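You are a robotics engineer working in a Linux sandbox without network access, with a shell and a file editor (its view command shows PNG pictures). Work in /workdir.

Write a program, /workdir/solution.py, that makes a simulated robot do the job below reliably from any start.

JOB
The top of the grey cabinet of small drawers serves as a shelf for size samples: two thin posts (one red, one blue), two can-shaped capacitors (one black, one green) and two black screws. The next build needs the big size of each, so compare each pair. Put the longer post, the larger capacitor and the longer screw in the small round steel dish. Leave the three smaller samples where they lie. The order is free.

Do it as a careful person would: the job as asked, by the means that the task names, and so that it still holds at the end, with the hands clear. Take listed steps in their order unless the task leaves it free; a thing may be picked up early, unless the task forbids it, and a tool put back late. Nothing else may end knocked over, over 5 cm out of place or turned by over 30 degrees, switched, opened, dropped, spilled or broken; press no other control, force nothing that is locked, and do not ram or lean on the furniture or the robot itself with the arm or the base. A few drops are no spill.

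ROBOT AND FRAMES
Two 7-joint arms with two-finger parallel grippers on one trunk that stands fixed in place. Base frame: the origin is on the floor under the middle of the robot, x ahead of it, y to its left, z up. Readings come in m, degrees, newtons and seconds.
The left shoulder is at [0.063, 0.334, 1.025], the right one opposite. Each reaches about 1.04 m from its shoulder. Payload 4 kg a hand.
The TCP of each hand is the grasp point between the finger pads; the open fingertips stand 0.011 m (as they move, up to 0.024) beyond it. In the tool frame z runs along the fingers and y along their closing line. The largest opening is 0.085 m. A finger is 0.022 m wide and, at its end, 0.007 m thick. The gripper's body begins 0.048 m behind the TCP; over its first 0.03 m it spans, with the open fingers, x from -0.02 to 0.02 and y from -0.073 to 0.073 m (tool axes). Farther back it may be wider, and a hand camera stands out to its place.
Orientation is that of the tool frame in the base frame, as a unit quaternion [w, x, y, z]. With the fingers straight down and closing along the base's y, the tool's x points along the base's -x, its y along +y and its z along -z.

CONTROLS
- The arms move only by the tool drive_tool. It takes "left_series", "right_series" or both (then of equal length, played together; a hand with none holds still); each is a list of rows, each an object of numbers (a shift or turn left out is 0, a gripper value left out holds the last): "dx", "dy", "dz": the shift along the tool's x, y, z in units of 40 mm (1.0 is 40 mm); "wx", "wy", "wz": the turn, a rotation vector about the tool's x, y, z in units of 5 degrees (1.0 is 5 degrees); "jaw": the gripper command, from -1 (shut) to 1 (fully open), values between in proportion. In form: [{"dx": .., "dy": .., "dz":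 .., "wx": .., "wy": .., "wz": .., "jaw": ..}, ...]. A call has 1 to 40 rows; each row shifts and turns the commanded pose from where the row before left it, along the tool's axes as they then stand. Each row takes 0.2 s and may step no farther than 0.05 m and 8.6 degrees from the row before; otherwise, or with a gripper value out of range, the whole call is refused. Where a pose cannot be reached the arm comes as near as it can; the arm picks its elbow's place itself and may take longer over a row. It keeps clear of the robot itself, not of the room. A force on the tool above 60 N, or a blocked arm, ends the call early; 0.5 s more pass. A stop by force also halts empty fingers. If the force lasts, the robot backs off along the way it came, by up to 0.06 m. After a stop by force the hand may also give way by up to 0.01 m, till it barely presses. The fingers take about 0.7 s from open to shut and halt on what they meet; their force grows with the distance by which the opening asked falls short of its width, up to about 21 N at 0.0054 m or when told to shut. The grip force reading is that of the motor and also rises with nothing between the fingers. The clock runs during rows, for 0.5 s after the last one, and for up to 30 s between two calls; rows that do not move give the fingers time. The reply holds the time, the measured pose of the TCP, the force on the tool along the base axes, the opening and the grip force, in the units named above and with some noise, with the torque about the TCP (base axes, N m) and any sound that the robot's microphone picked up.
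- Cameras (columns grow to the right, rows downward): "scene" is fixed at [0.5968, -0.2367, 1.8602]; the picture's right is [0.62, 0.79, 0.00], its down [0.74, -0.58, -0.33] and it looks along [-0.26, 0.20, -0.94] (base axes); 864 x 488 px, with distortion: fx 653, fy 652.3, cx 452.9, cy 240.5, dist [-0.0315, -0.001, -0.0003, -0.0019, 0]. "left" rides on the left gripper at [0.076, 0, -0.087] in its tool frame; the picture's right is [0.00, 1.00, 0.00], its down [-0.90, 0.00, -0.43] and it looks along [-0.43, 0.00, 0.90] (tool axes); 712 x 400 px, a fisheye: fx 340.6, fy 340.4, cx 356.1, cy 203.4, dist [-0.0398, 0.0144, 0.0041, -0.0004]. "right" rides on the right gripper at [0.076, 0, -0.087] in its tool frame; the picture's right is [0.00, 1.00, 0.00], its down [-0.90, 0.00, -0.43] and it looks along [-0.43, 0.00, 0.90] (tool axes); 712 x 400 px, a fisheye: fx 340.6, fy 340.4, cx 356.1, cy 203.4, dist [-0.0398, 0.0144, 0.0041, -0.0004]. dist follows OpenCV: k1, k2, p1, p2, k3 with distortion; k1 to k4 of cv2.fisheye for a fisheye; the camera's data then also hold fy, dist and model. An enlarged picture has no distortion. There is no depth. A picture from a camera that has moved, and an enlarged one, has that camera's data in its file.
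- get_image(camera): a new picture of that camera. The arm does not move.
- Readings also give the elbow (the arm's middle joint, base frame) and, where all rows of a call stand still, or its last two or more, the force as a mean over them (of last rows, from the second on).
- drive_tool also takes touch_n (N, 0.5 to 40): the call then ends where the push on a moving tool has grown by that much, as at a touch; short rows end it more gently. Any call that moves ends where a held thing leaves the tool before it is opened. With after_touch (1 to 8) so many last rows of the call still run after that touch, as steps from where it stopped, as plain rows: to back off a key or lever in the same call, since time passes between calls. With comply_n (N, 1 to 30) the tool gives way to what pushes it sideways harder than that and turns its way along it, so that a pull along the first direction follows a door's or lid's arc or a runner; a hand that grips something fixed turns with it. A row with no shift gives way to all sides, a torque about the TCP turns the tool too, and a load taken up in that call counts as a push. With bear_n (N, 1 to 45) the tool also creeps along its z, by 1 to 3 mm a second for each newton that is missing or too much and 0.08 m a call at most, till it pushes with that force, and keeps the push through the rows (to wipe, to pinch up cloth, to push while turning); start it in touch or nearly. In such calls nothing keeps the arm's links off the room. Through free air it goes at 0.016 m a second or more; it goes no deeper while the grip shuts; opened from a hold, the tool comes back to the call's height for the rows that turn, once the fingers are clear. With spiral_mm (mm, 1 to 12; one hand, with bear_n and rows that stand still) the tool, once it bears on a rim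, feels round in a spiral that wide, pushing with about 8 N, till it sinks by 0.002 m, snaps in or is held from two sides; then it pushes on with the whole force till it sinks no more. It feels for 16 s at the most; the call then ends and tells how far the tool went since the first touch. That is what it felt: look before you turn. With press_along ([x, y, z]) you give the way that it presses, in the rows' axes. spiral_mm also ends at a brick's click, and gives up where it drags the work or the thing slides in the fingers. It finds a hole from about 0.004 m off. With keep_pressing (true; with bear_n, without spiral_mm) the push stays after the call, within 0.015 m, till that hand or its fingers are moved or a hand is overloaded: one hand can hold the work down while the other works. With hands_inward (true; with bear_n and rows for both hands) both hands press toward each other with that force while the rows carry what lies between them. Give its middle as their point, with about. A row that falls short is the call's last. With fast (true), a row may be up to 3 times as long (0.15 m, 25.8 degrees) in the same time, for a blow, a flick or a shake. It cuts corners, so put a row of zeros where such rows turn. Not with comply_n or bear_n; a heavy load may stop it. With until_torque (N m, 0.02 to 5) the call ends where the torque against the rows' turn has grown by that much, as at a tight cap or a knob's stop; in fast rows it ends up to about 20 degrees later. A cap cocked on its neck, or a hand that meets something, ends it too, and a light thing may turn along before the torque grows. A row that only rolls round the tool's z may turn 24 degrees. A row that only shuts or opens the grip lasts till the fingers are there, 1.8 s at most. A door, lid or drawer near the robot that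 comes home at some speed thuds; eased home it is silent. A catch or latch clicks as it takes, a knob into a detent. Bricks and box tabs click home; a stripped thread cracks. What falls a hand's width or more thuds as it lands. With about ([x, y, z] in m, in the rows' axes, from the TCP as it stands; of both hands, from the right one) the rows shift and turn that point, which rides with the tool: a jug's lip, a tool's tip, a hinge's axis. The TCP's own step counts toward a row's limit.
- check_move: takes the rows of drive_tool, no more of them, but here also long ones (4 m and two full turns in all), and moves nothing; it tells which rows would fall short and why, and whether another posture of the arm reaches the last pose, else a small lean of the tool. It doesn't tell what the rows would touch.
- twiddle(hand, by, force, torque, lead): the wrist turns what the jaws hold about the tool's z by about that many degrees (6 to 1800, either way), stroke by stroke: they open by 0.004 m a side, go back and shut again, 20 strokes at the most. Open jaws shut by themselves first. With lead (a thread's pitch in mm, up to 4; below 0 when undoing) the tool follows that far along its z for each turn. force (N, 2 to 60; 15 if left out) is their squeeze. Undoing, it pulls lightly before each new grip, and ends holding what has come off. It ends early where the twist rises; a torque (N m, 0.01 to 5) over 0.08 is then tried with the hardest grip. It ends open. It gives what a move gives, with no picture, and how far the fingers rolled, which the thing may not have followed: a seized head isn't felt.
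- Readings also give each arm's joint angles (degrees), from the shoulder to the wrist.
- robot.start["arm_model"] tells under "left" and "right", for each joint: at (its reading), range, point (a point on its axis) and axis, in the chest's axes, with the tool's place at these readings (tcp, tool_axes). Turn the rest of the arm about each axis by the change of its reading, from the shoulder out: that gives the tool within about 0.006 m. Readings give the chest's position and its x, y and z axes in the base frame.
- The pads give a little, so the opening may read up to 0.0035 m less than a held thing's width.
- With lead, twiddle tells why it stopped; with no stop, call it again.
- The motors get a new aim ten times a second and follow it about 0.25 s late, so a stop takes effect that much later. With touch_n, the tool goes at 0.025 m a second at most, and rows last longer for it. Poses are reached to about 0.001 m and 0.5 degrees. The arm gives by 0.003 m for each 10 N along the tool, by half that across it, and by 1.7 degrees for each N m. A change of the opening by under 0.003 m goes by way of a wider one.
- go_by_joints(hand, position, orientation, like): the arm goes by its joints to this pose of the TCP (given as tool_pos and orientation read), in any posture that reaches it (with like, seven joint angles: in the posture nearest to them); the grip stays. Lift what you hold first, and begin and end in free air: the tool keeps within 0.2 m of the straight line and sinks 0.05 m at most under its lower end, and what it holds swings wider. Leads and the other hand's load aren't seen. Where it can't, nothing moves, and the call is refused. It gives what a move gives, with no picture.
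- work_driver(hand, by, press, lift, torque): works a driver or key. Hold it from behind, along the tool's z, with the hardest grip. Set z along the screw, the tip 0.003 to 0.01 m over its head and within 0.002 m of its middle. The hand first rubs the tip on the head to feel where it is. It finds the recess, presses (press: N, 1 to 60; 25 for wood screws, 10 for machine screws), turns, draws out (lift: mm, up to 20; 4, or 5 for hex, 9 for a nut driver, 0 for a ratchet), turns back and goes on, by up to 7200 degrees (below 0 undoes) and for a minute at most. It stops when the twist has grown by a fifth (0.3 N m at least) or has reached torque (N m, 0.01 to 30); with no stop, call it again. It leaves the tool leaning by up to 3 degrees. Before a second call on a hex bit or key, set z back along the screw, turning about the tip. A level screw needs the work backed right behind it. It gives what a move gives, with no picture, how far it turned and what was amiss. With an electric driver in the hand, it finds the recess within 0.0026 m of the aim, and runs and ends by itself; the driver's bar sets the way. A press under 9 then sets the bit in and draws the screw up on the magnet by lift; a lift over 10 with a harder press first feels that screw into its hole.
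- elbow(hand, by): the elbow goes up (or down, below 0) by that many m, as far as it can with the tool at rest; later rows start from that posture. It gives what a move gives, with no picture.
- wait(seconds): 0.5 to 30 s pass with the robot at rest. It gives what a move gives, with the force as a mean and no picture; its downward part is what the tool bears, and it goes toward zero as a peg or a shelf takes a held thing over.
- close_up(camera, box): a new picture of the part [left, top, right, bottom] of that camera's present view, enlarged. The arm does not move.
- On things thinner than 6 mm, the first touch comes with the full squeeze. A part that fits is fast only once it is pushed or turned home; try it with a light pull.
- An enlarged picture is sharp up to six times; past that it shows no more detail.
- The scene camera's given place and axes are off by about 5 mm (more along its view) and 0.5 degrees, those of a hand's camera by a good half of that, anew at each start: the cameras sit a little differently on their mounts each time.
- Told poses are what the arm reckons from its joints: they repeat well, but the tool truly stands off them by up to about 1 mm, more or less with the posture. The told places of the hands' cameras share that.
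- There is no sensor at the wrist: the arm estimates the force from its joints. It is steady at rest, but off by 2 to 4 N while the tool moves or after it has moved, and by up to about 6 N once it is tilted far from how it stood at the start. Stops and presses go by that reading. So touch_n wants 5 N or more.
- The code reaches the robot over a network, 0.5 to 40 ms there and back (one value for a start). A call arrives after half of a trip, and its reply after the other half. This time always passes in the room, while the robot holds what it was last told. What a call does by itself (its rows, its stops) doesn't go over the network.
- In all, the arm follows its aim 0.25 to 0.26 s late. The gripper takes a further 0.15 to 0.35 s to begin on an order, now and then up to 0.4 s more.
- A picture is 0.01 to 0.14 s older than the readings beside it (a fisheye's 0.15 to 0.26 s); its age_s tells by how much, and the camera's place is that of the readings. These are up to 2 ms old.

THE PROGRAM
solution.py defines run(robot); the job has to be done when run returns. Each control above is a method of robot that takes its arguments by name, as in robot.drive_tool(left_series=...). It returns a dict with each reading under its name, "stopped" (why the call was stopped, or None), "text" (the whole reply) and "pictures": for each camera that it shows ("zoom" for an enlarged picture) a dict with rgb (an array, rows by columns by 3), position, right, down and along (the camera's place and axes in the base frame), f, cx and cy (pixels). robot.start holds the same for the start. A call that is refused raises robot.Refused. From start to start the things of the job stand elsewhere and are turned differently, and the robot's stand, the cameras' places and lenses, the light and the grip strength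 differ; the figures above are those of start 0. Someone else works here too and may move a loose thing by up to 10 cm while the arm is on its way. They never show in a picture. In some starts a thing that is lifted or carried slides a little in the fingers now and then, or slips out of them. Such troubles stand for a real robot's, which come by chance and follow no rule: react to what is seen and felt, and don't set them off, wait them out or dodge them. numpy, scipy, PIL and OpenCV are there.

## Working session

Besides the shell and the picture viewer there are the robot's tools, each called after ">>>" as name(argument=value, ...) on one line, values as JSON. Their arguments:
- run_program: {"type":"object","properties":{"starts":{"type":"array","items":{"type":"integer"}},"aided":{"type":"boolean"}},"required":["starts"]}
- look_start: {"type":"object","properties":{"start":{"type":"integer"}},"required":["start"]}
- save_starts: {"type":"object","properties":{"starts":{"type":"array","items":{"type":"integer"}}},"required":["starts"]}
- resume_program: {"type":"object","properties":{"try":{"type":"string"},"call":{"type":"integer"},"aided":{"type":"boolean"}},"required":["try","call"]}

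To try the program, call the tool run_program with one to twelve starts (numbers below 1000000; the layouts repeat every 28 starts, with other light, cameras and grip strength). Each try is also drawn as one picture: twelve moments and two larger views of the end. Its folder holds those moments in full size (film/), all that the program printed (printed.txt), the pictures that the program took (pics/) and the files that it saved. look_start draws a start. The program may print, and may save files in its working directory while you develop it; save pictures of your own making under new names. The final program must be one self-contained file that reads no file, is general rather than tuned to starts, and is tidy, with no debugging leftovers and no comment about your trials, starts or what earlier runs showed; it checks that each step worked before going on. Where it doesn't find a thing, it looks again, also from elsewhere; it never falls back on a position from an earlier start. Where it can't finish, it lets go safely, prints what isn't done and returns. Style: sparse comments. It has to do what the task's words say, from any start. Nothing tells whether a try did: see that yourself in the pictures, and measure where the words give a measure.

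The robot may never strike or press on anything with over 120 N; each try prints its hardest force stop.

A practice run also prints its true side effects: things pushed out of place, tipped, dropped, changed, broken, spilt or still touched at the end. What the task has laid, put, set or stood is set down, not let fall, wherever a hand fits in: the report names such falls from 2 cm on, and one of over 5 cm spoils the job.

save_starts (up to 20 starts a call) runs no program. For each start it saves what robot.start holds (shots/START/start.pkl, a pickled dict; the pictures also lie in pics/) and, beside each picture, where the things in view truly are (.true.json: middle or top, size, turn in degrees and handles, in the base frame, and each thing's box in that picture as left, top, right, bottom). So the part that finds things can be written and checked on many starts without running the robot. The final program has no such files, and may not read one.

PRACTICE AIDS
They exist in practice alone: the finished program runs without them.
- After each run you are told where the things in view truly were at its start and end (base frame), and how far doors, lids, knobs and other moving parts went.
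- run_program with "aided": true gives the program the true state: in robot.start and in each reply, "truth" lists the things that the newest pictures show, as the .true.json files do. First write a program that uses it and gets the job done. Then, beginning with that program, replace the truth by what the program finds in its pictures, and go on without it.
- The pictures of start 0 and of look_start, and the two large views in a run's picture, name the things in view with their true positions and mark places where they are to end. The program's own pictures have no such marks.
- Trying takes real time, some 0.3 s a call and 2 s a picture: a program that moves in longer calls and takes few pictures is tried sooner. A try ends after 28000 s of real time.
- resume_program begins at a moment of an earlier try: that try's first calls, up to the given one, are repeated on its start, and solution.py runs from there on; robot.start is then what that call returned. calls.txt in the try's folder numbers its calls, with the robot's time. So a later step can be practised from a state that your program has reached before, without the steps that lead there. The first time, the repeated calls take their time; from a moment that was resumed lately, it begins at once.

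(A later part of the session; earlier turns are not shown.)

```bash
cd /workdir && ls && cat p1_head.py && cat p2_vision.py
```

```text
base.py
mont.py
motion.py
p1_head.py
p2_vision.py
pics
runs
shots
showdata.py
solution.py
start0
t_start.py
tab.py
v
"""Put the bigger sample of each pair from the cabinet's top into the steel dish."""
from dataclasses import dataclass
from itertools import combinations, product

import cv2
import numpy as np
from scipy.spatial.transform import Rotation

TIP = 0.0244        # shut fingertips beyond the TCP
STROKE = 0.085
PAD = 0.011         # half the width of a finger
FINGER = 0.008      # its thickness at the end, with the pad
UP = np.array([0.0, 0.0, 1.0])


class Trouble(Exception):
    pass


# ---------------------------------------------------------------- geometry

def heading(v):
    return np.degrees(np.arctan2(v[1], v[0]))


def unit(deg):
    return np.array([np.cos(np.radians(deg)), np.sin(np.radians(deg))])


def basis(deg):
    return np.array([unit(deg), unit(deg + 90)])


def wrap(deg, span=360.0):
    return (deg + span / 2) % span - span / 2


def apart(a, b):
    return np.linalg.norm(np.asarray(a)[..., :2] - np.asarray(b)[..., :2], axis=-1)


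def square(xy, z, half):
    return np.array([[xy[0] + i * half, xy[1] + j * half, z] for i, j in product((-1, 0, 1), repeat=2)])


def box_distance(points, low, high):
    out = np.maximum(low - points, points - high)
    return np.linalg.norm(np.maximum(out, 0), axis=-1) + np.minimum(out.max(-1), 0)


def tilt(lean):
    return Rotation.from_rotvec(np.radians([-lean[1], lean[0], 0.0])).as_matrix()


def axes(pose):
    """A pose is: fingertip x, y, z, heading of the camera's side, lean of the wrist toward x and y."""
    c, s = unit(pose[3])
    return tilt(pose[4:]) @ np.array([[c, s, 0], [s, -c, 0], [0, 0, -1.0]])


def stance(xy, z, yaw, lean):
    """The pose with the camera on top and the lowest corner of the pads at (xy, z)."""
    pose = np.array([xy[0], xy[1], z, yaw, *(-unit(yaw) * lean)])
    pose[:3] += PAD * axes(pose)[:, 0]
    return pose


def corner(pose):
    return pose[:3] - PAD * axes(pose)[:, 0]


def raised(pose, dz):
    return pose + [0, 0, dz, 0, 0, 0]


def shortfall(gap):
    """How far the fingertips fall back as they open."""
    return 0.057 - np.sqrt(0.057**2 - (gap / 2 - 0.005)**2)


def hand_boxes(gap):
    """Pads, fingers and links as (low, high) in the tool's axes, from the shut fingertips."""
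    g, back = gap / 2, shortfall(gap)
    right = [((-PAD, g, -0.04), (PAD, g + FINGER, 0)),
             ((-0.007, g, -0.04), (0.007, g + 0.016, -0.002)),
             ((-0.016, g, -0.06), (0.016, g + 0.02, -0.03)),
             ((-0.02, g, -0.09), (0.02, g + 0.045, -0.045)),
             ((-0.02, 0.002, -0.11), (0.02, 0.073, -0.065))]
    right = np.array(right) - [0, 0, back]
    return np.concatenate([right, np.sort(right * [1, -1, 1], axis=1)])


def vertices(box):
    return np.array(list(product(*box.T)))


@dataclass
class Sample:
    colour: str
    length: float
    width: float
    xy: np.ndarray
    angle: float
    place: str = 'shelf'
    name: str = 'sample'

    def spine(self):
        return self.xy + np.outer(np.linspace(-0.5, 0.5, 13) * self.length, unit(self.angle))


@dataclass
class Shelf:
    xy: np.ndarray
    half: np.ndarray
    angle: float
    z: float

    def local(self, xy):
        return (xy - self.xy) @ basis(self.angle).T

    def world(self, u, v):
        return self.xy + np.array([u, v]) @ basis(self.angle)

    def inset(self, xy):
        return -box_distance(self.local(xy), -self.half, self.half)

    def distance(self, points):
        p = np.column_stack([self.local(points[:, :2]), points[:, 2]])
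        return box_distance(p, [*-self.half, 0.0], [*self.half, self.z])


@dataclass
class Dish:
    xy: np.ndarray
    radius: float
    rim: float


# ---------------------------------------------------------------- vision

def project(pic, points):
    d = np.asarray(points, float) - pic['position']
    x, y, z = d @ pic['right'], d @ pic['down'], d @ pic['along']
    if pic.get('model') == 'fisheye':
        r = np.maximum(np.hypot(x, y), 1e-9)
        t = np.arctan2(r, z)
        gain = t * np.polyval([*pic['dist'][::-1], 1], t * t) / r
        x, y = x * gain, y * gain
    else:
        x, y = x / np.maximum(z, 1e-4), y / np.maximum(z, 1e-4)
        if pic.get('model') == 'radial':
            k1, k2, p1, p2, k3 = pic['dist']
            q = np.minimum(x * x + y * y, 2.0)
            gain = np.polyval([k3, k2, k1, 1], q)
            x, y = (x * gain + 2 * p1 * x * y + p2 * (q + 2 * x * x),
                    y * gain + 2 * p2 * x * y + p1 * (q + 2 * y * y))
    return np.stack([pic['cx'] + pic['f'] * x, pic['cy'] + pic.get('fy', pic['f']) * y], -1) - 0.5


def resample(image, pixels, border=cv2.BORDER_REPLICATE):
    return cv2.remap(image, np.clip(pixels, -9, 9999).astype(np.float32), None, cv2.INTER_LINEAR, borderMode=border)


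def ramp(x, low, high):
    return np.clip((x - low) / (high - low), 0, 1)


class TopView:
    """A picture laid out to scale on a level plane; columns run along x, rows along y."""

    def __init__(self, pic, xy, z, half, res):
        self.eye, self.z, self.res = pic['position'], z, res
        self.origin = np.asarray(xy[:2]) - half
        steps = np.arange(int(2 * half / res) + 1) * res
        self.grid = self.origin + np.stack(np.meshgrid(steps, steps), -1)
        pixels = project(pic, np.dstack([self.grid, np.full(self.grid.shape[:2], z)]))
        self.rgb = resample(cv2.GaussianBlur(pic['rgb'], (0, 0), 0.7), pixels)
        free = pic.get('free', np.full(pic['rgb'].shape[:2], 255, np.uint8))
        self.seen = resample(free, pixels, cv2.BORDER_CONSTANT) > 250
        self.log = np.log(self.rgb.astype(np.float32) + 10)

    def disc(self, diameter):
        n = int(diameter / self.res) | 1
        return cv2.getStructuringElement(cv2.MORPH_ELLIPSE, (n, n))

    def at(self, image, xy):
        return resample(image.astype(np.float32), (xy - self.origin) / self.res, cv2.BORDER_CONSTANT)

    def ray(self, xy):
        d = np.append(xy, self.z) - self.eye
        return self.eye, d / np.linalg.norm(d)

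    def yellowness(self):
        return np.minimum(self.log[..., 0], self.log[..., 1] + 0.1) - self.log[..., 2]

    def evidence(self, colour, widest=0.008):
        """How much each pixel looks like a sample of that colour, from 0 to 1."""
        r, g, b = self.log.transpose(2, 0, 1)
        tint = {'red': ramp(np.minimum(r - g, r - b), 0.4, 0.7),
                'green': ramp(np.minimum(g - r - 0.15, g - b + 0.1), 0.08, 0.28),
                'blue': ramp(np.minimum(b - r - 0.45, b - g), 0.2, 0.45)}
        if colour in tint:
            return tint[colour] * self.seen
        light = self.log.max(-1)
        ground = cv2.morphologyEx(cv2.GaussianBlur(light, (0, 0), 1.5), cv2.MORPH_CLOSE, self.disc(widest))
        return ramp(ground - light, 0.25, 0.55) * (1 - np.max(list(tint.values()), 0)) * self.seen


def meet(ray_a, ray_b):
    """Where two rays come nearest, and by how much they miss."""
    (p, u), (q, v) = ray_a, ray_b
    s, t = np.linalg.lstsq(np.column_stack([u, -v]), q - p, rcond=None)[0]
    a, b = p + s * u, q + t * v
    return (a + b) / 2, np.linalg.norm(a - b) if min(s, t) > 0 and u @ v < 0.99 else np.inf


def blobs(view, mask, colour):
    count, labels, stats, _ = cv2.connectedComponentsWithStats(mask.astype(np.uint8))
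    for k in range(1, count):
        if 1.5e-5 < stats[k, cv2.CC_STAT_AREA] * view.res**2 < 1e-3:
            points = view.grid[labels == k]
            angle = heading(np.linalg.eigh(np.cov(points.T))[1][:, 1])
            low, high = np.percentile(points @ basis(angle).T, [0.5, 99.5], axis=0)
            length = high[0] - low[0] + view.res
            yield Sample(colour, length, len(points) * view.res**2 / length, (low + high) / 2 @ basis(angle), angle)


def coloured_on_grey(view):
    for colour in ('red', 'green', 'blue'):
        for s in blobs(view, view.evidence(colour) > 0.4, colour):
            ring = s.xy + (s.length / 2 + 0.008) * unit(np.arange(0, 360, 10)).T[None]
            around = view.at(view.log, ring)[0]
            around = around[view.at(view.seen, ring)[0] > 0.9]
            if s.length < 0.06 and len(around) > 18:
                middle = np.median(around, 0)
                if -0.15 < middle[2] - middle[0] < 0.7 and np.mean(np.abs(around - middle).max(1) < 0.2) > 0.7:
                    yield s


def locate_samples(pics, guess):
    """The middle of the coloured samples, by crossing the views; None if too few agree."""
    views = [TopView(pic, (0.55, 0.0), guess, 0.6, 0.0012) for pic in pics]
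    rays = [(s.colour, view.ray(s.xy)) for view in views for s in coloured_on_grey(view)]
    found = [(c, *meet(a, b)) for (c, a), (d, b) in combinations(rays, 2) if c == d]
    found = [(c, p) for c, p, miss in found if miss < 0.025]
    groups = [[(c, q) for c, q in found if abs(q[2] - p[2]) < 0.025 and apart(p, q) < 0.35] for _, p in found]
    groups = [g for g in groups if len({c for c, _ in g}) > 1]
    return np.median([p for _, p in max(groups, key=len)], 0) if groups else None


def outline(pic, seed, z):
    """The rectangle of the even surface round the seed; None if its four sides do not show."""
    view = TopView(pic, seed, z, 0.36, 0.001)
    even = np.log(cv2.medianBlur(view.rgb, 27).astype(np.float32) + 10)
    ways, radii = unit(np.arange(0, 360, 0.5)).T, np.arange(0, 0.36, 0.001)
    fan = seed[:2] + ways[:, None] * radii[:, None]
    rays = view.at(even, fan)
    jump = np.abs(rays[:, 4:] - rays[:, :-4]).max(-1)
    first = np.minimum((jump > 0.09).argmax(1), jump.shape[1] - 8)
    hit = first + np.array([row[k:k + 8].argmax() for row, k in zip(jump, first)]) + 2
    points = (ways * radii[hit, None])[(first > 0) & (view.at(view.seen, fan)[np.arange(len(hit)), hit + 1] > 0.9)]
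    fits = []
    for angle in np.arange(-45, 45, 0.5):
        sides, counts = [], []
        for d in (points @ np.vstack([basis(angle), -basis(angle)]).T).T:
            votes = np.convolve(np.histogram(d, 360, (0, 0.36))[0], [1, 2, 2, 2, 1], 'same') / 2
            sides.append((votes.argmax() + 0.5) / 1000)
            counts.append(votes.max())
        fits.append((sum(counts), min(counts), angle, np.array(sides)))
    _, weakest, angle, sides = max(fits, key=lambda fit: fit[0])
    if weakest < 12:
        return None
    return Shelf(seed[:2] + (sides[:2] - sides[2:]) / 2 @ basis(angle), (sides[:2] + sides[2:]) / 2, angle, z)


def measure_pairs(view, shelf):
    """The pairs of posts, screws and capacitors; None unless all six show."""
    inside = shelf.inset(view.grid) > 0.009
    masks = {c: (view.evidence(c) > 0.4) & inside for c in ('red', 'green', 'blue')}
    shade = cv2.dilate(np.any(list(masks.values()), 0).astype(np.uint8), view.disc(0.016)) > 0
    masks['black'] = (view.evidence('black', 0.016) > 0.5) & inside & ~shade
    found = {}
    for colour, mask in masks.items():
        mask = cv2.morphologyEx(mask.astype(np.uint8), cv2.MORPH_CLOSE, view.disc(0.006))
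        found[colour] = [s for s in blobs(view, mask, colour) if s.width > 0.002 and s.length > 0.006]
    if [len(found[c]) for c in masks] != [1, 1, 1, 3]:
        return None
    black = sorted(found['black'], key=lambda s: s.width)
    return {'post': found['red'] + found['blue'], 'screw': black[:2], 'capacitor': black[2:] + found['green']}


def find_sample(view, sample, allowed=True):
    """Middle and angle of a bar of the sample's colour and size; None if there is none."""
    mark = view.evidence(sample.colour, sample.width + 0.005).astype(np.float32)
    half = np.array([sample.length, sample.width]) / 2
    n = int((half[0] + 0.006) / view.res)
    cells = np.stack(np.meshgrid(*[np.arange(-n, n + 1) * view.res] * 2), -1)
    angles, scores = np.arange(0, 180, 7.5), []
    for angle in angles:
        out = box_distance(cells @ basis(angle).T, -half, half)
        body, ring = out < 0, (out > 0.001) & (out < 0.004)
        scores.append(cv2.filter2D(mark, -1, body / body.sum() - ring / ring.sum()))
    score, best = np.max(scores, 0) * allowed, np.argmax(scores, 0)
    for _ in range(8):
        peak = np.unravel_index(score.argmax(), score.shape)
        if score[peak] < 0.4:
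            break
        fit = fit_bar(view, mark, view.grid[peak], angles[best[peak]], half)
        if fit:
            return fit
        score[apart(view.grid, view.grid[peak]) < half[0]] = 0
    return None


def fit_bar(view, mark, xy, angle, half):
    u = np.arange(-half[0] - 0.012, half[0] + 0.012, 0.00025)
    v = np.arange(-half[1] - 0.0015, half[1] + 0.0016, 0.00025)
    cells = np.stack(np.meshgrid(u, v), -1)
    for _ in range(3):
        patch = view.at(mark, xy + cells @ basis(angle))
        thick = np.convolve(patch.sum(0) * 0.00025, np.ones(5) / 5, 'same')
        runs = cv2.connectedComponents((thick > 0.8 * half[1]).astype(np.uint8)[None])[1][0]
        if not runs.any():
            return None
        run = runs == np.bincount(runs)[1:].argmax() + 1
        if run.sum() < 12:
            return None
        slope, offset = np.polyfit(u[run], v @ patch[:, run] / (patch[:, run].sum(0) + 1e-6), 1)
        middle = u[run].mean()
        xy = xy + np.array([middle, offset + slope * middle]) @ basis(angle)
        angle += np.degrees(np.arctan(slope))
    return (xy, angle) if abs(np.ptp(u[run]) - 2 * half[0]) < 0.0025 + 0.25 * half[0] else None


def find_circles(view, radii, count=1):
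    """Round, colourless things on the wooden bench, as (middle, radius, share of the rim that fits)."""
    yellow = cv2.GaussianBlur(np.clip(view.yellowness(), -0.1, 0.3), (0, 0), 1.0) / 0.4
    seen = view.seen.astype(np.float32)
    n = int((max(radii) + 0.008) / view.res)
    r = np.hypot(*np.meshgrid(*[np.arange(-n, n + 1) * view.res] * 2))

    def mean(ring):
        ring = (ring / ring.sum()).astype(np.float32)
        share = cv2.filter2D(seen, -1, ring, borderType=cv2.BORDER_CONSTANT)
        return cv2.filter2D(yellow * seen, -1, ring, borderType=cv2.BORDER_CONSTANT) / np.maximum(share, 0.05), share

    scores = []
    for radius in radii:
        (outer, share), (inner, _) = mean(np.abs(r - radius - 0.003) < 0.002), mean(np.abs(r - radius + 0.004) < 0.003)
        scores.append((outer - inner) * ramp(share, 0.2, 0.4))
    score, best = np.max(scores, 0), np.argmax(scores, 0)
    found = []
    for _ in range(count + 3):
        peak = np.unravel_index(score.argmax(), score.shape)
        if score[peak] < 0.2 or len(found) == count:
            break
        found += fit_circle(view, view.grid[peak], radii[best[peak]])
        score[apart(view.grid, view.grid[peak]) < max(radii)] = 0
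    return found


def fit_circle(view, xy, radius):
    ways, steps = unit(np.arange(0, 360, 3)).T, np.arange(-0.006, 0.006, 0.00025)
    fan = xy + ways[:, None] * (radius + steps)[:, None]
    whole = view.at(view.seen, fan).min(1) > 0.9
    rise = view.at(np.clip(view.yellowness(), -0.2, 0.5), fan)
    rise = cv2.GaussianBlur(rise[:, 4:] - rise[:, :-4], (5, 3), 0)
    points = fan[np.arange(len(ways)), rise.argmax(1) + 2][whole]
    if len(points) < 36:
        return []
    for scale in (0.003, 0.002, 0.001, 0.001, 0.001, 0.001):
        d = apart(points, xy)
        weight = 1 / (1 + ((d - radius) / scale)**2)
        slopes = np.column_stack([(points - xy) / d[:, None], np.ones(len(d))])
        step = np.linalg.lstsq(slopes * weight[:, None], (d - radius) * weight, rcond=None)[0]
        xy, radius = xy + step[:2], radius + step[2]
    share = np.mean(np.abs(apart(points, xy) - radius) < 0.0008 + view.res / 2)
    return [(xy, radius, share)] if share > 0.6 else []


def locate_dish(pics, guess):
    """The dish, by crossing the views; None if no two agree."""
    sightings = []
    for pic in pics:
        view = TopView(pic, (0.55, 0.0), guess, 0.7, 0.0015)
        sightings += [(view.ray(xy), radius / (view.eye[2] - guess), share)
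                      for xy, radius, share in find_circles(view, np.arange(0.03, 0.052, 0.002), 3)]
    found = []
    for (a, size_a, share_a), (b, size_b, share_b) in combinations(sightings, 2):
        point, miss = meet(a, b)
        radii = size_a * (a[0][2] - point[2]), size_b * (b[0][2] - point[2])
        if miss < 0.03 and abs(radii[0] - radii[1]) < 0.004 and abs(point[2] - guess) < 0.2:
            found.append((share_a + share_b - 10 * miss, Dish(point[:2], np.mean(radii), point[2])))
    return max(found, key=lambda f: f[0])[1] if found else None


def fingertip_offset(pic, tip, tool):
    """Where the shut fingertips show against where they should, across and along the fingers."""
    res, steps = 0.0001, np.arange(-0.022, 0.022, 0.0001)
    face = tip + PAD * tool[:, 0] + steps[None, :, None] * tool[:, 1] + steps[:, None, None] * tool[:, 2]
    light = np.log(resample(cv2.GaussianBlur(pic['rgb'], (0, 0), 1.2), project(pic, face)).astype(np.float32) + 10)
    across, along = (cv2.Sobel(light, cv2.CV_32F, *order) / 8 for order in ((1, 0), (0, 1)))
    across = np.minimum(np.abs(cv2.blur(across, (1, 30))).max(-1), 0.03)
    along = np.minimum(np.abs(cv2.blur(along, (30, 1))).max(-1), 0.03)
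    mid, half = len(steps) // 2, int(0.0075 / res)
    shifts, scores = np.arange(-65, 66), np.zeros((131, 131))
    sides, end = cv2.blur(across, (3, 100)), cv2.blur(along, (2 * half, 3))
    for y in (-half, -10, 10, half):
        scores += sides[np.ix_(mid + shifts - 55, mid + shifts + y)] / 4
    scores += end[np.ix_(mid + shifts, mid + shifts)]
    row, column = np.unravel_index(scores.argmax(), scores.shape)
    return np.array([0, shifts[column], shifts[row]]) * res if scores.max() > 0.02 else None
```

```bash
cd /workdir && cat motion.py && cat solution.py | head -250 && cat t_start.py && cat showdata.py mont.py
```

```text
import cv2
import numpy as np
from scipy.spatial.transform import Rotation

TIP = 0.0244
STROKE = 0.085
UP = np.array([0.0, 0.0, 1.0])


LOG = []
def log(*a):
    LOG.append(' '.join(map(str, a)))


def heading(v):
    return np.degrees(np.arctan2(v[1], v[0]))


def unit(deg):
    return np.array([np.cos(np.radians(deg)), np.sin(np.radians(deg))])


def wrap(deg, span=360.0):
    return (deg + span / 2) % span - span / 2


def pose(xy, z, yaw, lean=(0.0, 0.0)):
    return np.array([xy[0], xy[1], z, yaw, lean[0], lean[1]], float)


def raised(p, dz):
    return p + [0, 0, dz, 0, 0, 0]


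def tilt(lean):
    return Rotation.from_rotvec(np.radians([-lean[1], lean[0], 0.0])).as_matrix()


def axes(p):
    c, s = unit(p[3])
    return tilt(p[4:]) @ np.array([[c, s, 0], [s, -c, 0], [0, 0, -1.0]])


def project(pic, points):
    d = np.asarray(points, float) - pic['position']
    x, y, z = d @ pic['right'], d @ pic['down'], d @ pic['along']
    r = np.maximum(np.hypot(x, y), 1e-9)
    if pic.get('model') == 'fisheye':
        t = np.arctan2(r, z)
        k = pic['dist']
        g = t * (1 + k[0] * t**2 + k[1] * t**4 + k[2] * t**6 + k[3] * t**8) / r
        x, y = x * g, y * g
    else:
        z = np.maximum(z, 1e-4)
        x, y = x / z, y / z
        if pic.get('model') == 'radial':
            k1, k2, p1, p2, k3 = pic['dist']
            q = np.minimum(x * x + y * y, 2.0)
            g = 1 + k1 * q + k2 * q**2 + k3 * q**3
            x, y = (x * g + 2 * p1 * x * y + p2 * (q + 2 * x * x),
                    y * g + p1 * (q + 2 * y * y) + 2 * p2 * x * y)
    return np.stack([pic['cx'] + pic['f'] * x, pic['cy'] + pic.get('fy', pic['f']) * y], -1)


class Arm:
    def __init__(self, robot, side):
        self.robot, self.side = robot, side
        start = robot.start
        model = start['arm_model'][side]
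        joints = np.array(model['point'])
        self.shoulder = np.array(start['chest position']) + joints[1] @ np.array(start['chest axes'])
        self.upper = np.linalg.norm(joints[3] - joints[1])
        self.fore = np.linalg.norm(joints[5] - joints[3])
        self.hand = np.linalg.norm(model['tcp'] - joints[5]) + TIP
        self.read(start)
        self.lens = dict(start['pictures'][side])
        self.mount = {k: self.axes.T @ self.lens[k] for k in ('right', 'down', 'along')}
        self.mount['position'] = self.axes.T @ (self.lens['position'] - self.at[:3])

    def read(self, reply):
        self.reply = reply
        w, x, y, z = reply[self.side + '_orientation']
        self.axes = Rotation.from_quat([x, y, z, w]).as_matrix()
        back = -self.axes[:, 2]
        tip = np.array(reply[self.side + '_tool_pos']) - TIP * back
        lean = unit(heading(back)) * np.degrees(np.arccos(np.clip(back[2], -1, 1)))
        self.at = pose(tip, tip[2], self.unwound(tip, heading(tilt(lean).T @ self.axes[:, 0])), lean)
        self.gap = reply[self.side + '_grip_width']

    def unwound(self, xy, yaw):
        ahead = heading(xy[:2] - self.shoulder[:2])
        return ahead + wrap(yaw - ahead)

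    def reaches(self, p):
        z = axes(p)[:, 2]
        span = p[:3] - self.hand * z - self.shoulder
        d = np.linalg.norm(span)
        if not 0.3 < d < self.upper + self.fore - 0.012:
            return False
        along = (self.upper**2 - self.fore**2 + d * d) / (2 * d)
        side = UP - span * span[2] / d**2
        elbow = span / d * along + side / np.linalg.norm(side) * np.sqrt(self.upper**2 - along**2)
        return (span - elbow) @ z / self.fore > np.cos(np.radians(112))

    def camera(self):
        pic = dict(self.lens, **{k: self.axes @ v for k, v in self.mount.items()})
        pic['position'] = pic['position'] + self.at[:3]
        return pic

    def move(self, *way, step=0.035, gap=None, **options):
        rows, here = [], self.at
        for goal in way:
            n = int(max(np.linalg.norm(goal[:3] - here[:3]) / step, np.linalg.norm(goal[3:] - here[3:]) / 7.0)) + 1
            for k in range(n):
                a, b = here + (goal - here) * k / n, here + (goal - here) * (k + 1) / n
                A, B = axes(a), axes(b)
                shift = A.T @ (b[:3] - a[:3] - TIP * (B[:, 2] - A[:, 2])) / 0.04
                turn = Rotation.from_matrix(A.T @ B).as_rotvec(degrees=True) / 5
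                rows.append(dict(zip(('dx', 'dy', 'dz', 'wx', 'wy', 'wz'), map(float, (*shift, *turn)))))
            here = goal
        if gap is not None:
            rows = rows or [{}]
            rows[0]['jaw'] = float(np.clip(2 * gap / STROKE - 1, -1, 1))
        for k in range(0, len(rows), 40):
            self.read(self.robot.drive_tool(**{self.side + '_series': rows[k:k + 40]}, **options))
            r = self.reply
            log(self.side[0], 'want', np.round(here, 4).tolist(), 'err', np.round((self.at - here) * [1e3, 1e3, 1e3, 1, 1, 1], 1).tolist(), 'F', r[self.side + '_force'], 'w', self.gap, r[self.side + '_gripper_force'], 'J', r[self.side + '_joint angles'], 't', r['time_s'], r['stopped'] or '', [l for l in r['text'].split('\n') if 'sound' in l or 'heard' in l] or '')
            if self.reply['stopped']:
                break
        return self.reply['stopped']
import cv2
import numpy as np
from scipy.spatial.transform import Rotation

TIP = 0.0244
STROKE = 0.085
UP = np.array([0.0, 0.0, 1.0])


LOG = []
def log(*a):
    LOG.append(' '.join(map(str, a)))


def heading(v):
    return np.degrees(np.arctan2(v[1], v[0]))


def unit(deg):
    return np.array([np.cos(np.radians(deg)), np.sin(np.radians(deg))])


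def wrap(deg, span=360.0):
    return (deg + span / 2) % span - span / 2


def pose(xy, z, yaw, lean=(0.0, 0.0)):
    return np.array([xy[0], xy[1], z, yaw, lean[0], lean[1]], float)


def raised(p, dz):
    return p + [0, 0, dz, 0, 0, 0]


def tilt(lean):
    return Rotation.from_rotvec(np.radians([-lean[1], lean[0], 0.0])).as_matrix()


def axes(p):
    c, s = unit(p[3])
    return tilt(p[4:]) @ np.array([[c, s, 0], [s, -c, 0], [0, 0, -1.0]])


def project(pic, points):
    d = np.asarray(points, float) - pic['position']
    x, y, z = d @ pic['right'], d @ pic['down'], d @ pic['along']
    r = np.maximum(np.hypot(x, y), 1e-9)
    if pic.get('model') == 'fisheye':
        t = np.arctan2(r, z)
        k = pic['dist']
        g = t * (1 + k[0] * t**2 + k[1] * t**4 + k[2] * t**6 + k[3] * t**8) / r
        x, y = x * g, y * g
    else:
        z = np.maximum(z, 1e-4)
        x, y = x / z, y / z
        if pic.get('model') == 'radial':
            k1, k2, p1, p2, k3 = pic['dist']
            q = np.minimum(x * x + y * y, 2.0)
            g = 1 + k1 * q + k2 * q**2 + k3 * q**3
            x, y = (x * g + 2 * p1 * x * y + p2 * (q + 2 * x * x),
                    y * g + p1 * (q + 2 * y * y) + 2 * p2 * x * y)
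    return np.stack([pic['cx'] + pic['f'] * x, pic['cy'] + pic.get('fy', pic['f']) * y], -1)


class Arm:
    def __init__(self, robot, side):
        self.robot, self.side = robot, side
        start = robot.start
        model = start['arm_model'][side]
        joints = np.array(model['point'])
        self.shoulder = np.array(start['chest position']) + joints[1] @ np.array(start['chest axes'])
        self.upper = np.linalg.norm(joints[3] - joints[1])
        self.fore = np.linalg.norm(joints[5] - joints[3])
        self.hand = np.linalg.norm(model['tcp'] - joints[5]) + TIP
        self.read(start)
        self.lens = dict(start['pictures'][side])
        self.mount = {k: self.axes.T @ self.lens[k] for k in ('right', 'down', 'along')}
        self.mount['position'] = self.axes.T @ (self.lens['position'] - self.at[:3])

    def read(self, reply):
        self.reply = reply
        w, x, y, z = reply[self.side + '_orientation']
        self.axes = Rotation.from_quat([x, y, z, w]).as_matrix()
        back = -self.axes[:, 2]
        tip = np.array(reply[self.side + '_tool_pos']) - TIP * back
        lean = unit(heading(back)) * np.degrees(np.arccos(np.clip(back[2], -1, 1)))
        self.at = pose(tip, tip[2], self.unwound(tip, heading(tilt(lean).T @ self.axes[:, 0])), lean)
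        self.gap = reply[self.side + '_grip_width']

    def unwound(self, xy, yaw):
        ahead = heading(xy[:2] - self.shoulder[:2])
        return ahead + wrap(yaw - ahead)

    def reaches(self, p):
        z = axes(p)[:, 2]
        span = p[:3] - self.hand * z - self.shoulder
        d = np.linalg.norm(span)
        if not 0.3 < d < self.upper + self.fore - 0.012:
            return False
        along = (self.upper**2 - self.fore**2 + d * d) / (2 * d)
        side = UP - span * span[2] / d**2
        elbow = span / d * along + side / np.linalg.norm(side) * np.sqrt(self.upper**2 - along**2)
        return (span - elbow) @ z / self.fore > np.cos(np.radians(112))

    def camera(self):
        pic = dict(self.lens, **{k: self.axes @ v for k, v in self.mount.items()})
        pic['position'] = pic['position'] + self.at[:3]
        return pic

    def move(self, *way, step=0.035, gap=None, **options):
        rows, here = [], self.at
        for goal in way:
            n = int(max(np.linalg.norm(goal[:3] - here[:3]) / step, np.linalg.norm(goal[3:] - here[3:]) / 7.0)) + 1
            for k in range(n):
                a, b = here + (goal - here) * k / n, here + (goal - here) * (k + 1) / n
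                A, B = axes(a), axes(b)
                shift = A.T @ (b[:3] - a[:3] - TIP * (B[:, 2] - A[:, 2])) / 0.04
                turn = Rotation.from_matrix(A.T @ B).as_rotvec(degrees=True) / 5
                rows.append(dict(zip(('dx', 'dy', 'dz', 'wx', 'wy', 'wz'), map(float, (*shift, *turn)))))
            here = goal
        if gap is not None:
            rows = rows or [{}]
            rows[0]['jaw'] = float(np.clip(2 * gap / STROKE - 1, -1, 1))
        for k in range(0, len(rows), 40):
            self.read(self.robot.drive_tool(**{self.side + '_series': rows[k:k + 40]}, **options))
            r = self.reply
            log(self.side[0], 'want', np.round(here, 4).tolist(), 'err', np.round((self.at - here) * [1e3, 1e3, 1e3, 1, 1, 1], 1).tolist(), 'F', r[self.side + '_force'], 'w', self.gap, r[self.side + '_gripper_force'], 'J', r[self.side + '_joint angles'], 't', r['time_s'], r['stopped'] or '', [l for l in r['text'].split('\n') if 'sound' in l or 'heard' in l] or '')
            if self.reply['stopped']:
                break
        return self.reply['stopped']

import pickle
def run(robot):
    T = {}
    data = []
    def learn(r):
        for t in r.get('truth', []): T[t['name']] = t
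    learn(robot.start)
    L, R = Arm(robot, 'left'), Arm(robot, 'right')
    def zoom(arm, pts, tag):
        uv = project(arm.camera(), pts)
        box = [max(0, int(uv[:, 0].min())), max(0, int(uv[:, 1].min())), min(712, int(uv[:, 0].max())), min(400, int(uv[:, 1].max()))]
        r = robot.close_up(camera=arm.side, box=box); learn(r)
        p = r['pictures']['zoom']
        log('zoom', tag, box, p['f'], p['cx'], p['cy'], p['rgb'].shape)
        data.append(dict(tag=tag, pic=p, side=arm.side, at=arm.at.copy(), axes=arm.axes.copy(), gap=arm.gap, truth={k: dict(v) for k, v in T.items()}))
    def sq(c, z, a, b=None):
        b = b or a
        return np.array([[c[0] + i * a, c[1] + j * b, z] for i in (-1, 0, 1) for j in (-1, 0, 1)])
    pos = lambda n: np.array(T[n]['centre'])
    def corner(xy, z, yaw, lean):
        p = pose(xy, z, yaw, -unit(yaw) * lean)
        p[:3] += axes(p)[:, 0] * 0.011
        return p
    cab = pos('large capacitor')[:2] + [0.028, -0.029]
    parkR = pose((0.33, -0.42), 1.20, 0)
    L.move(corner((cab[0] - 0.02, cab[1] + 0.36), 1.08, -90, 25), gap=0)
    zoom(L, L.at[:3] + np.array([[i, j, k] for i in (-.02, .02) for j in (-.02, .02) for k in (-0.01, 0.03)]), 'tips')
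    zoom(L, sq(cab + [-0.02, 0.38], 0.75, 0.17, 0.2), 'bench')
    R.move(pose(cab - [0.051, 0], 1.196, 0, (-12, 0)), gap=0)
    zoom(R, sq(cab, 1.05, 0.09, 0.21), 'survey')
    R.move(parkR)
    try:
      for name, lane, width in (('long standoff', -0.012, 0.005), ('long screw', 0.012, 0.003), ('large capacitor', 0, 0.012)):
        for attempt in range(4):
            s = pos(name); yaw = -90 + wrap(T[name]['yaw'] + 90, 180); zs = 1.05 if s[2] > 1 else 0.75
            if s[2] < 0.7 or (s[2] < 1 and s[1] < cab[1] + 0.29) or np.linalg.norm(s - pos('steel parts dish')) < 0.06: print('SKIP', name, s); break
            for lean in range(25, 50, 5):
                g = corner(s, zs, yaw, lean)
                if L.reaches(g) and L.reaches(raised(g, 0.03)): break
            log('PICK', name, s, 'lean', lean)
            if zs > 1 and L.at[2] < 1.07:
                L.move(corner((cab[0] - 0.02, cab[1] + 0.36), 0.9, -90, lean), corner((cab[0] - 0.02, cab[1] + 0.28), 1.09, -90, lean))
            if zs < 1: L.move(raised(g, 0.10))
            L.move(raised(g, 0.03), gap=width + 0.02)
            zoom(L, sq(s, zs, 0.045), 'hover ' + name)
            if np.linalg.norm(pos(name) - s) > 0.004: print('MOVED1', name, s, pos(name), T[name]['yaw']); continue
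            L.move(raised(g, 0.008), step=0.012)
            L.move(raised(g, -0.005), step=0.002, touch_n=5)
            zoom(L, sq(s, zs, 0.035), 'down ' + name)
            if np.linalg.norm(pos(name) - s) > 0.004: print('MOVED2', name, s, pos(name), T[name]['yaw']); L.move(raised(g, 0.03)); continue
            L.move(raised(L.at, 0.0005))
            L.move(gap=0)
            L.move(raised(g, 0.03), step=0.008)
            learn(L.reply)
            rel = lambda: np.round(1e3 * L.axes.T @ (pos(name) - L.at[:3]), 0).tolist()
            log('held at', rel(), T[name]['yaw'], L.gap); r0 = rel()
            if pos(name)[2] < zs + 0.015: print('NOT HELD', name, L.reply['stopped']); continue
            d = pos('steel parts dish')
            way = [corner((cab[0] - 0.02, cab[1] + 0.24), zs + 0.03, -90, lean), corner((cab[0] - 0.02, cab[1] + 0.40), 0.80, -90, lean)] if zs > 1 else [corner(s, 0.795, yaw, lean)]
            t0 = L.reply['time_s']
            if L.move(*way, corner(d[:2] + [lane, 0], 0.795, -90, lean), step=0.035):
                learn(L.reply); was = L.at.copy(); dt = L.reply['time_s'] - t0
                L.move(raised(L.at, max(0.01, 0.98 - L.at[2]))); zoom(L, sq(L.at, 0.75, 0.16), 'lost ' + name); print('LOST', name, 'hand', np.round(was[:3] - [*cab, 0], 3), 'thing', np.round(pos(name) - [*cab, 0], 3), T[name]['yaw'], 'dt %.1f' % dt); continue
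            zoom(L, sq(d, 0.76, 0.06), 'dishlow ' + name)
            print('carried', name, lean, r0, rel(), T[name]['yaw'], L.gap)
            if np.linalg.norm(d - pos('steel parts dish')) > 0.003: print('DISH MOVED', d, pos('steel parts dish'))
            d = pos('steel parts dish')
            L.move(corner(d[:2] + [lane, 0], 0.78, -90, lean), corner(d[:2] + [lane, 0], 0.768, -90, lean), step=0.015)
            L.move(corner(d[:2] + [lane, 0], 0.748 if lane else 0.76, -90, lean), step=0.003, touch_n=5)
            zoom(L, sq(d, 0.76, 0.06), 'dishin ' + name)
            if np.linalg.norm(d - pos('steel parts dish')) > 0.003: print('DISH MOVED2', d, pos('steel parts dish'))
            L.move(raised(L.at, 0.001))
            L.move(gap=width + 0.005)
            L.move(corner(d[:2] + [0, 0.04], 0.85, -90, lean), step=0.02)
            zoom(L, sq(d, 0.76, 0.06), 'after ' + name)
            log('after', pos(name), T[name]['yaw'], 'dish', pos('steel parts dish'))
            break
    finally:
        pickle.dump(data, open('data.pkl', 'wb'))
        open('log.txt', 'w').write('\n'.join(LOG))
import pickle,json,os,sys,time
exec(open('p1_head.py').read()+open('p2_vision.py').read())
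for s in (map(int,sys.argv[1:]) if sys.argv[1:] else sorted(int(x) for x in os.listdir('shots'))):
    T={}
    for c in ['scene','left','right']:
        for t in json.load(open(f'shots/{s}/pics/000_{c}.true.json'))['things']: T.setdefault(t['name'],t)
    P=pickle.load(open(f'shots/{s}/start.pkl','rb'))['pictures']
    t=time.time(); p=locate_samples(list(P.values()),1.0); t1=time.time()-t
    n=[''.join(x.colour[0] for x in coloured_on_grey(TopView(pic,(.55,0),1.0,.6,.0012))) for pic in P.values()]
    t=time.time(); d=locate_dish(list(P.values()),0.75); t2=time.time()-t
    print(s,n,None if p is None else np.round(p-T['large capacitor']['centre'],3),'%.1f'%t1, None if d is None else (np.round(d.xy-T['steel parts dish']['centre'][:2],3),round(d.radius,4),round(d.rim,3)),'%.1f'%t2)
import pickle,sys,cv2
from mont import mont
D=pickle.load(open(sys.argv[1]+'/data.pkl','rb'))
keys=sys.argv[4:]
D=[d for d in D if not keys or any(k in d['tag'] for k in keys)]
mont([cv2.cvtColor(d['pic']['rgb'],cv2.COLOR_RGB2BGR) for d in D],'v/a.png',int(sys.argv[2]),float(sys.argv[3]),[d['tag'] for d in D])
import sys,cv2,numpy as np
def mont(files,out,cols=2,scale=1.0,labels=None):
    ims=[cv2.imread(f) if isinstance(f,str) else f for f in files]
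    ims=[cv2.resize(i,None,fx=scale,fy=scale,interpolation=cv2.INTER_AREA if scale<1 else cv2.INTER_CUBIC) for i in ims]
    h=max(i.shape[0] for i in ims);w=max(i.shape[1] for i in ims)
    rows=(len(ims)+cols-1)//cols
    M=np.zeros((rows*h,cols*w,3),np.uint8)
    for k,i in enumerate(ims):
        r,c=divmod(k,cols); M[r*h:r*h+i.shape[0],c*w:c*w+i.shape[1]]=i
        l=labels[k] if labels else (files[k][-30:] if isinstance(files[k],str) else str(k))
        cv2.putText(M,l,(c*w+3,r*h+14),0,0.45,(0,255,255),1)
    cv2.imwrite(out,M)
if __name__=='__main__':
    mont(sys.argv[4:],sys.argv[1],int(sys.argv[2]),float(sys.argv[3]))
```

```bash
cd /workdir && python3 mont.py v/s.png 3 0.75 shots/1/pics/000_scene.png shots/1/pics/000_left.png shots/1/pics/000_right.png shots/2/pics/000_scene.png shots/2/pics/000_left.png shots/2/pics/000_right.png shots/16/pics/000_scene.png shots/16/pics/000_left.png shots/16/pics/000_right.png shots/24/pics/000_scene.png shots/24/pics/000_left.png shots/24/pics/000_right.png; python3 showdata.py runs/005_start1 5 0.5; ls runs; ls runs/005_start1
```

```text
003_start0
004_start0
004_start12
005_start1
005_start12
005_start2
005_start23
005_start3
005_start9
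calls.txt
data.pkl
film
film.png
log.txt
pics
printed.txt
solution.py
```

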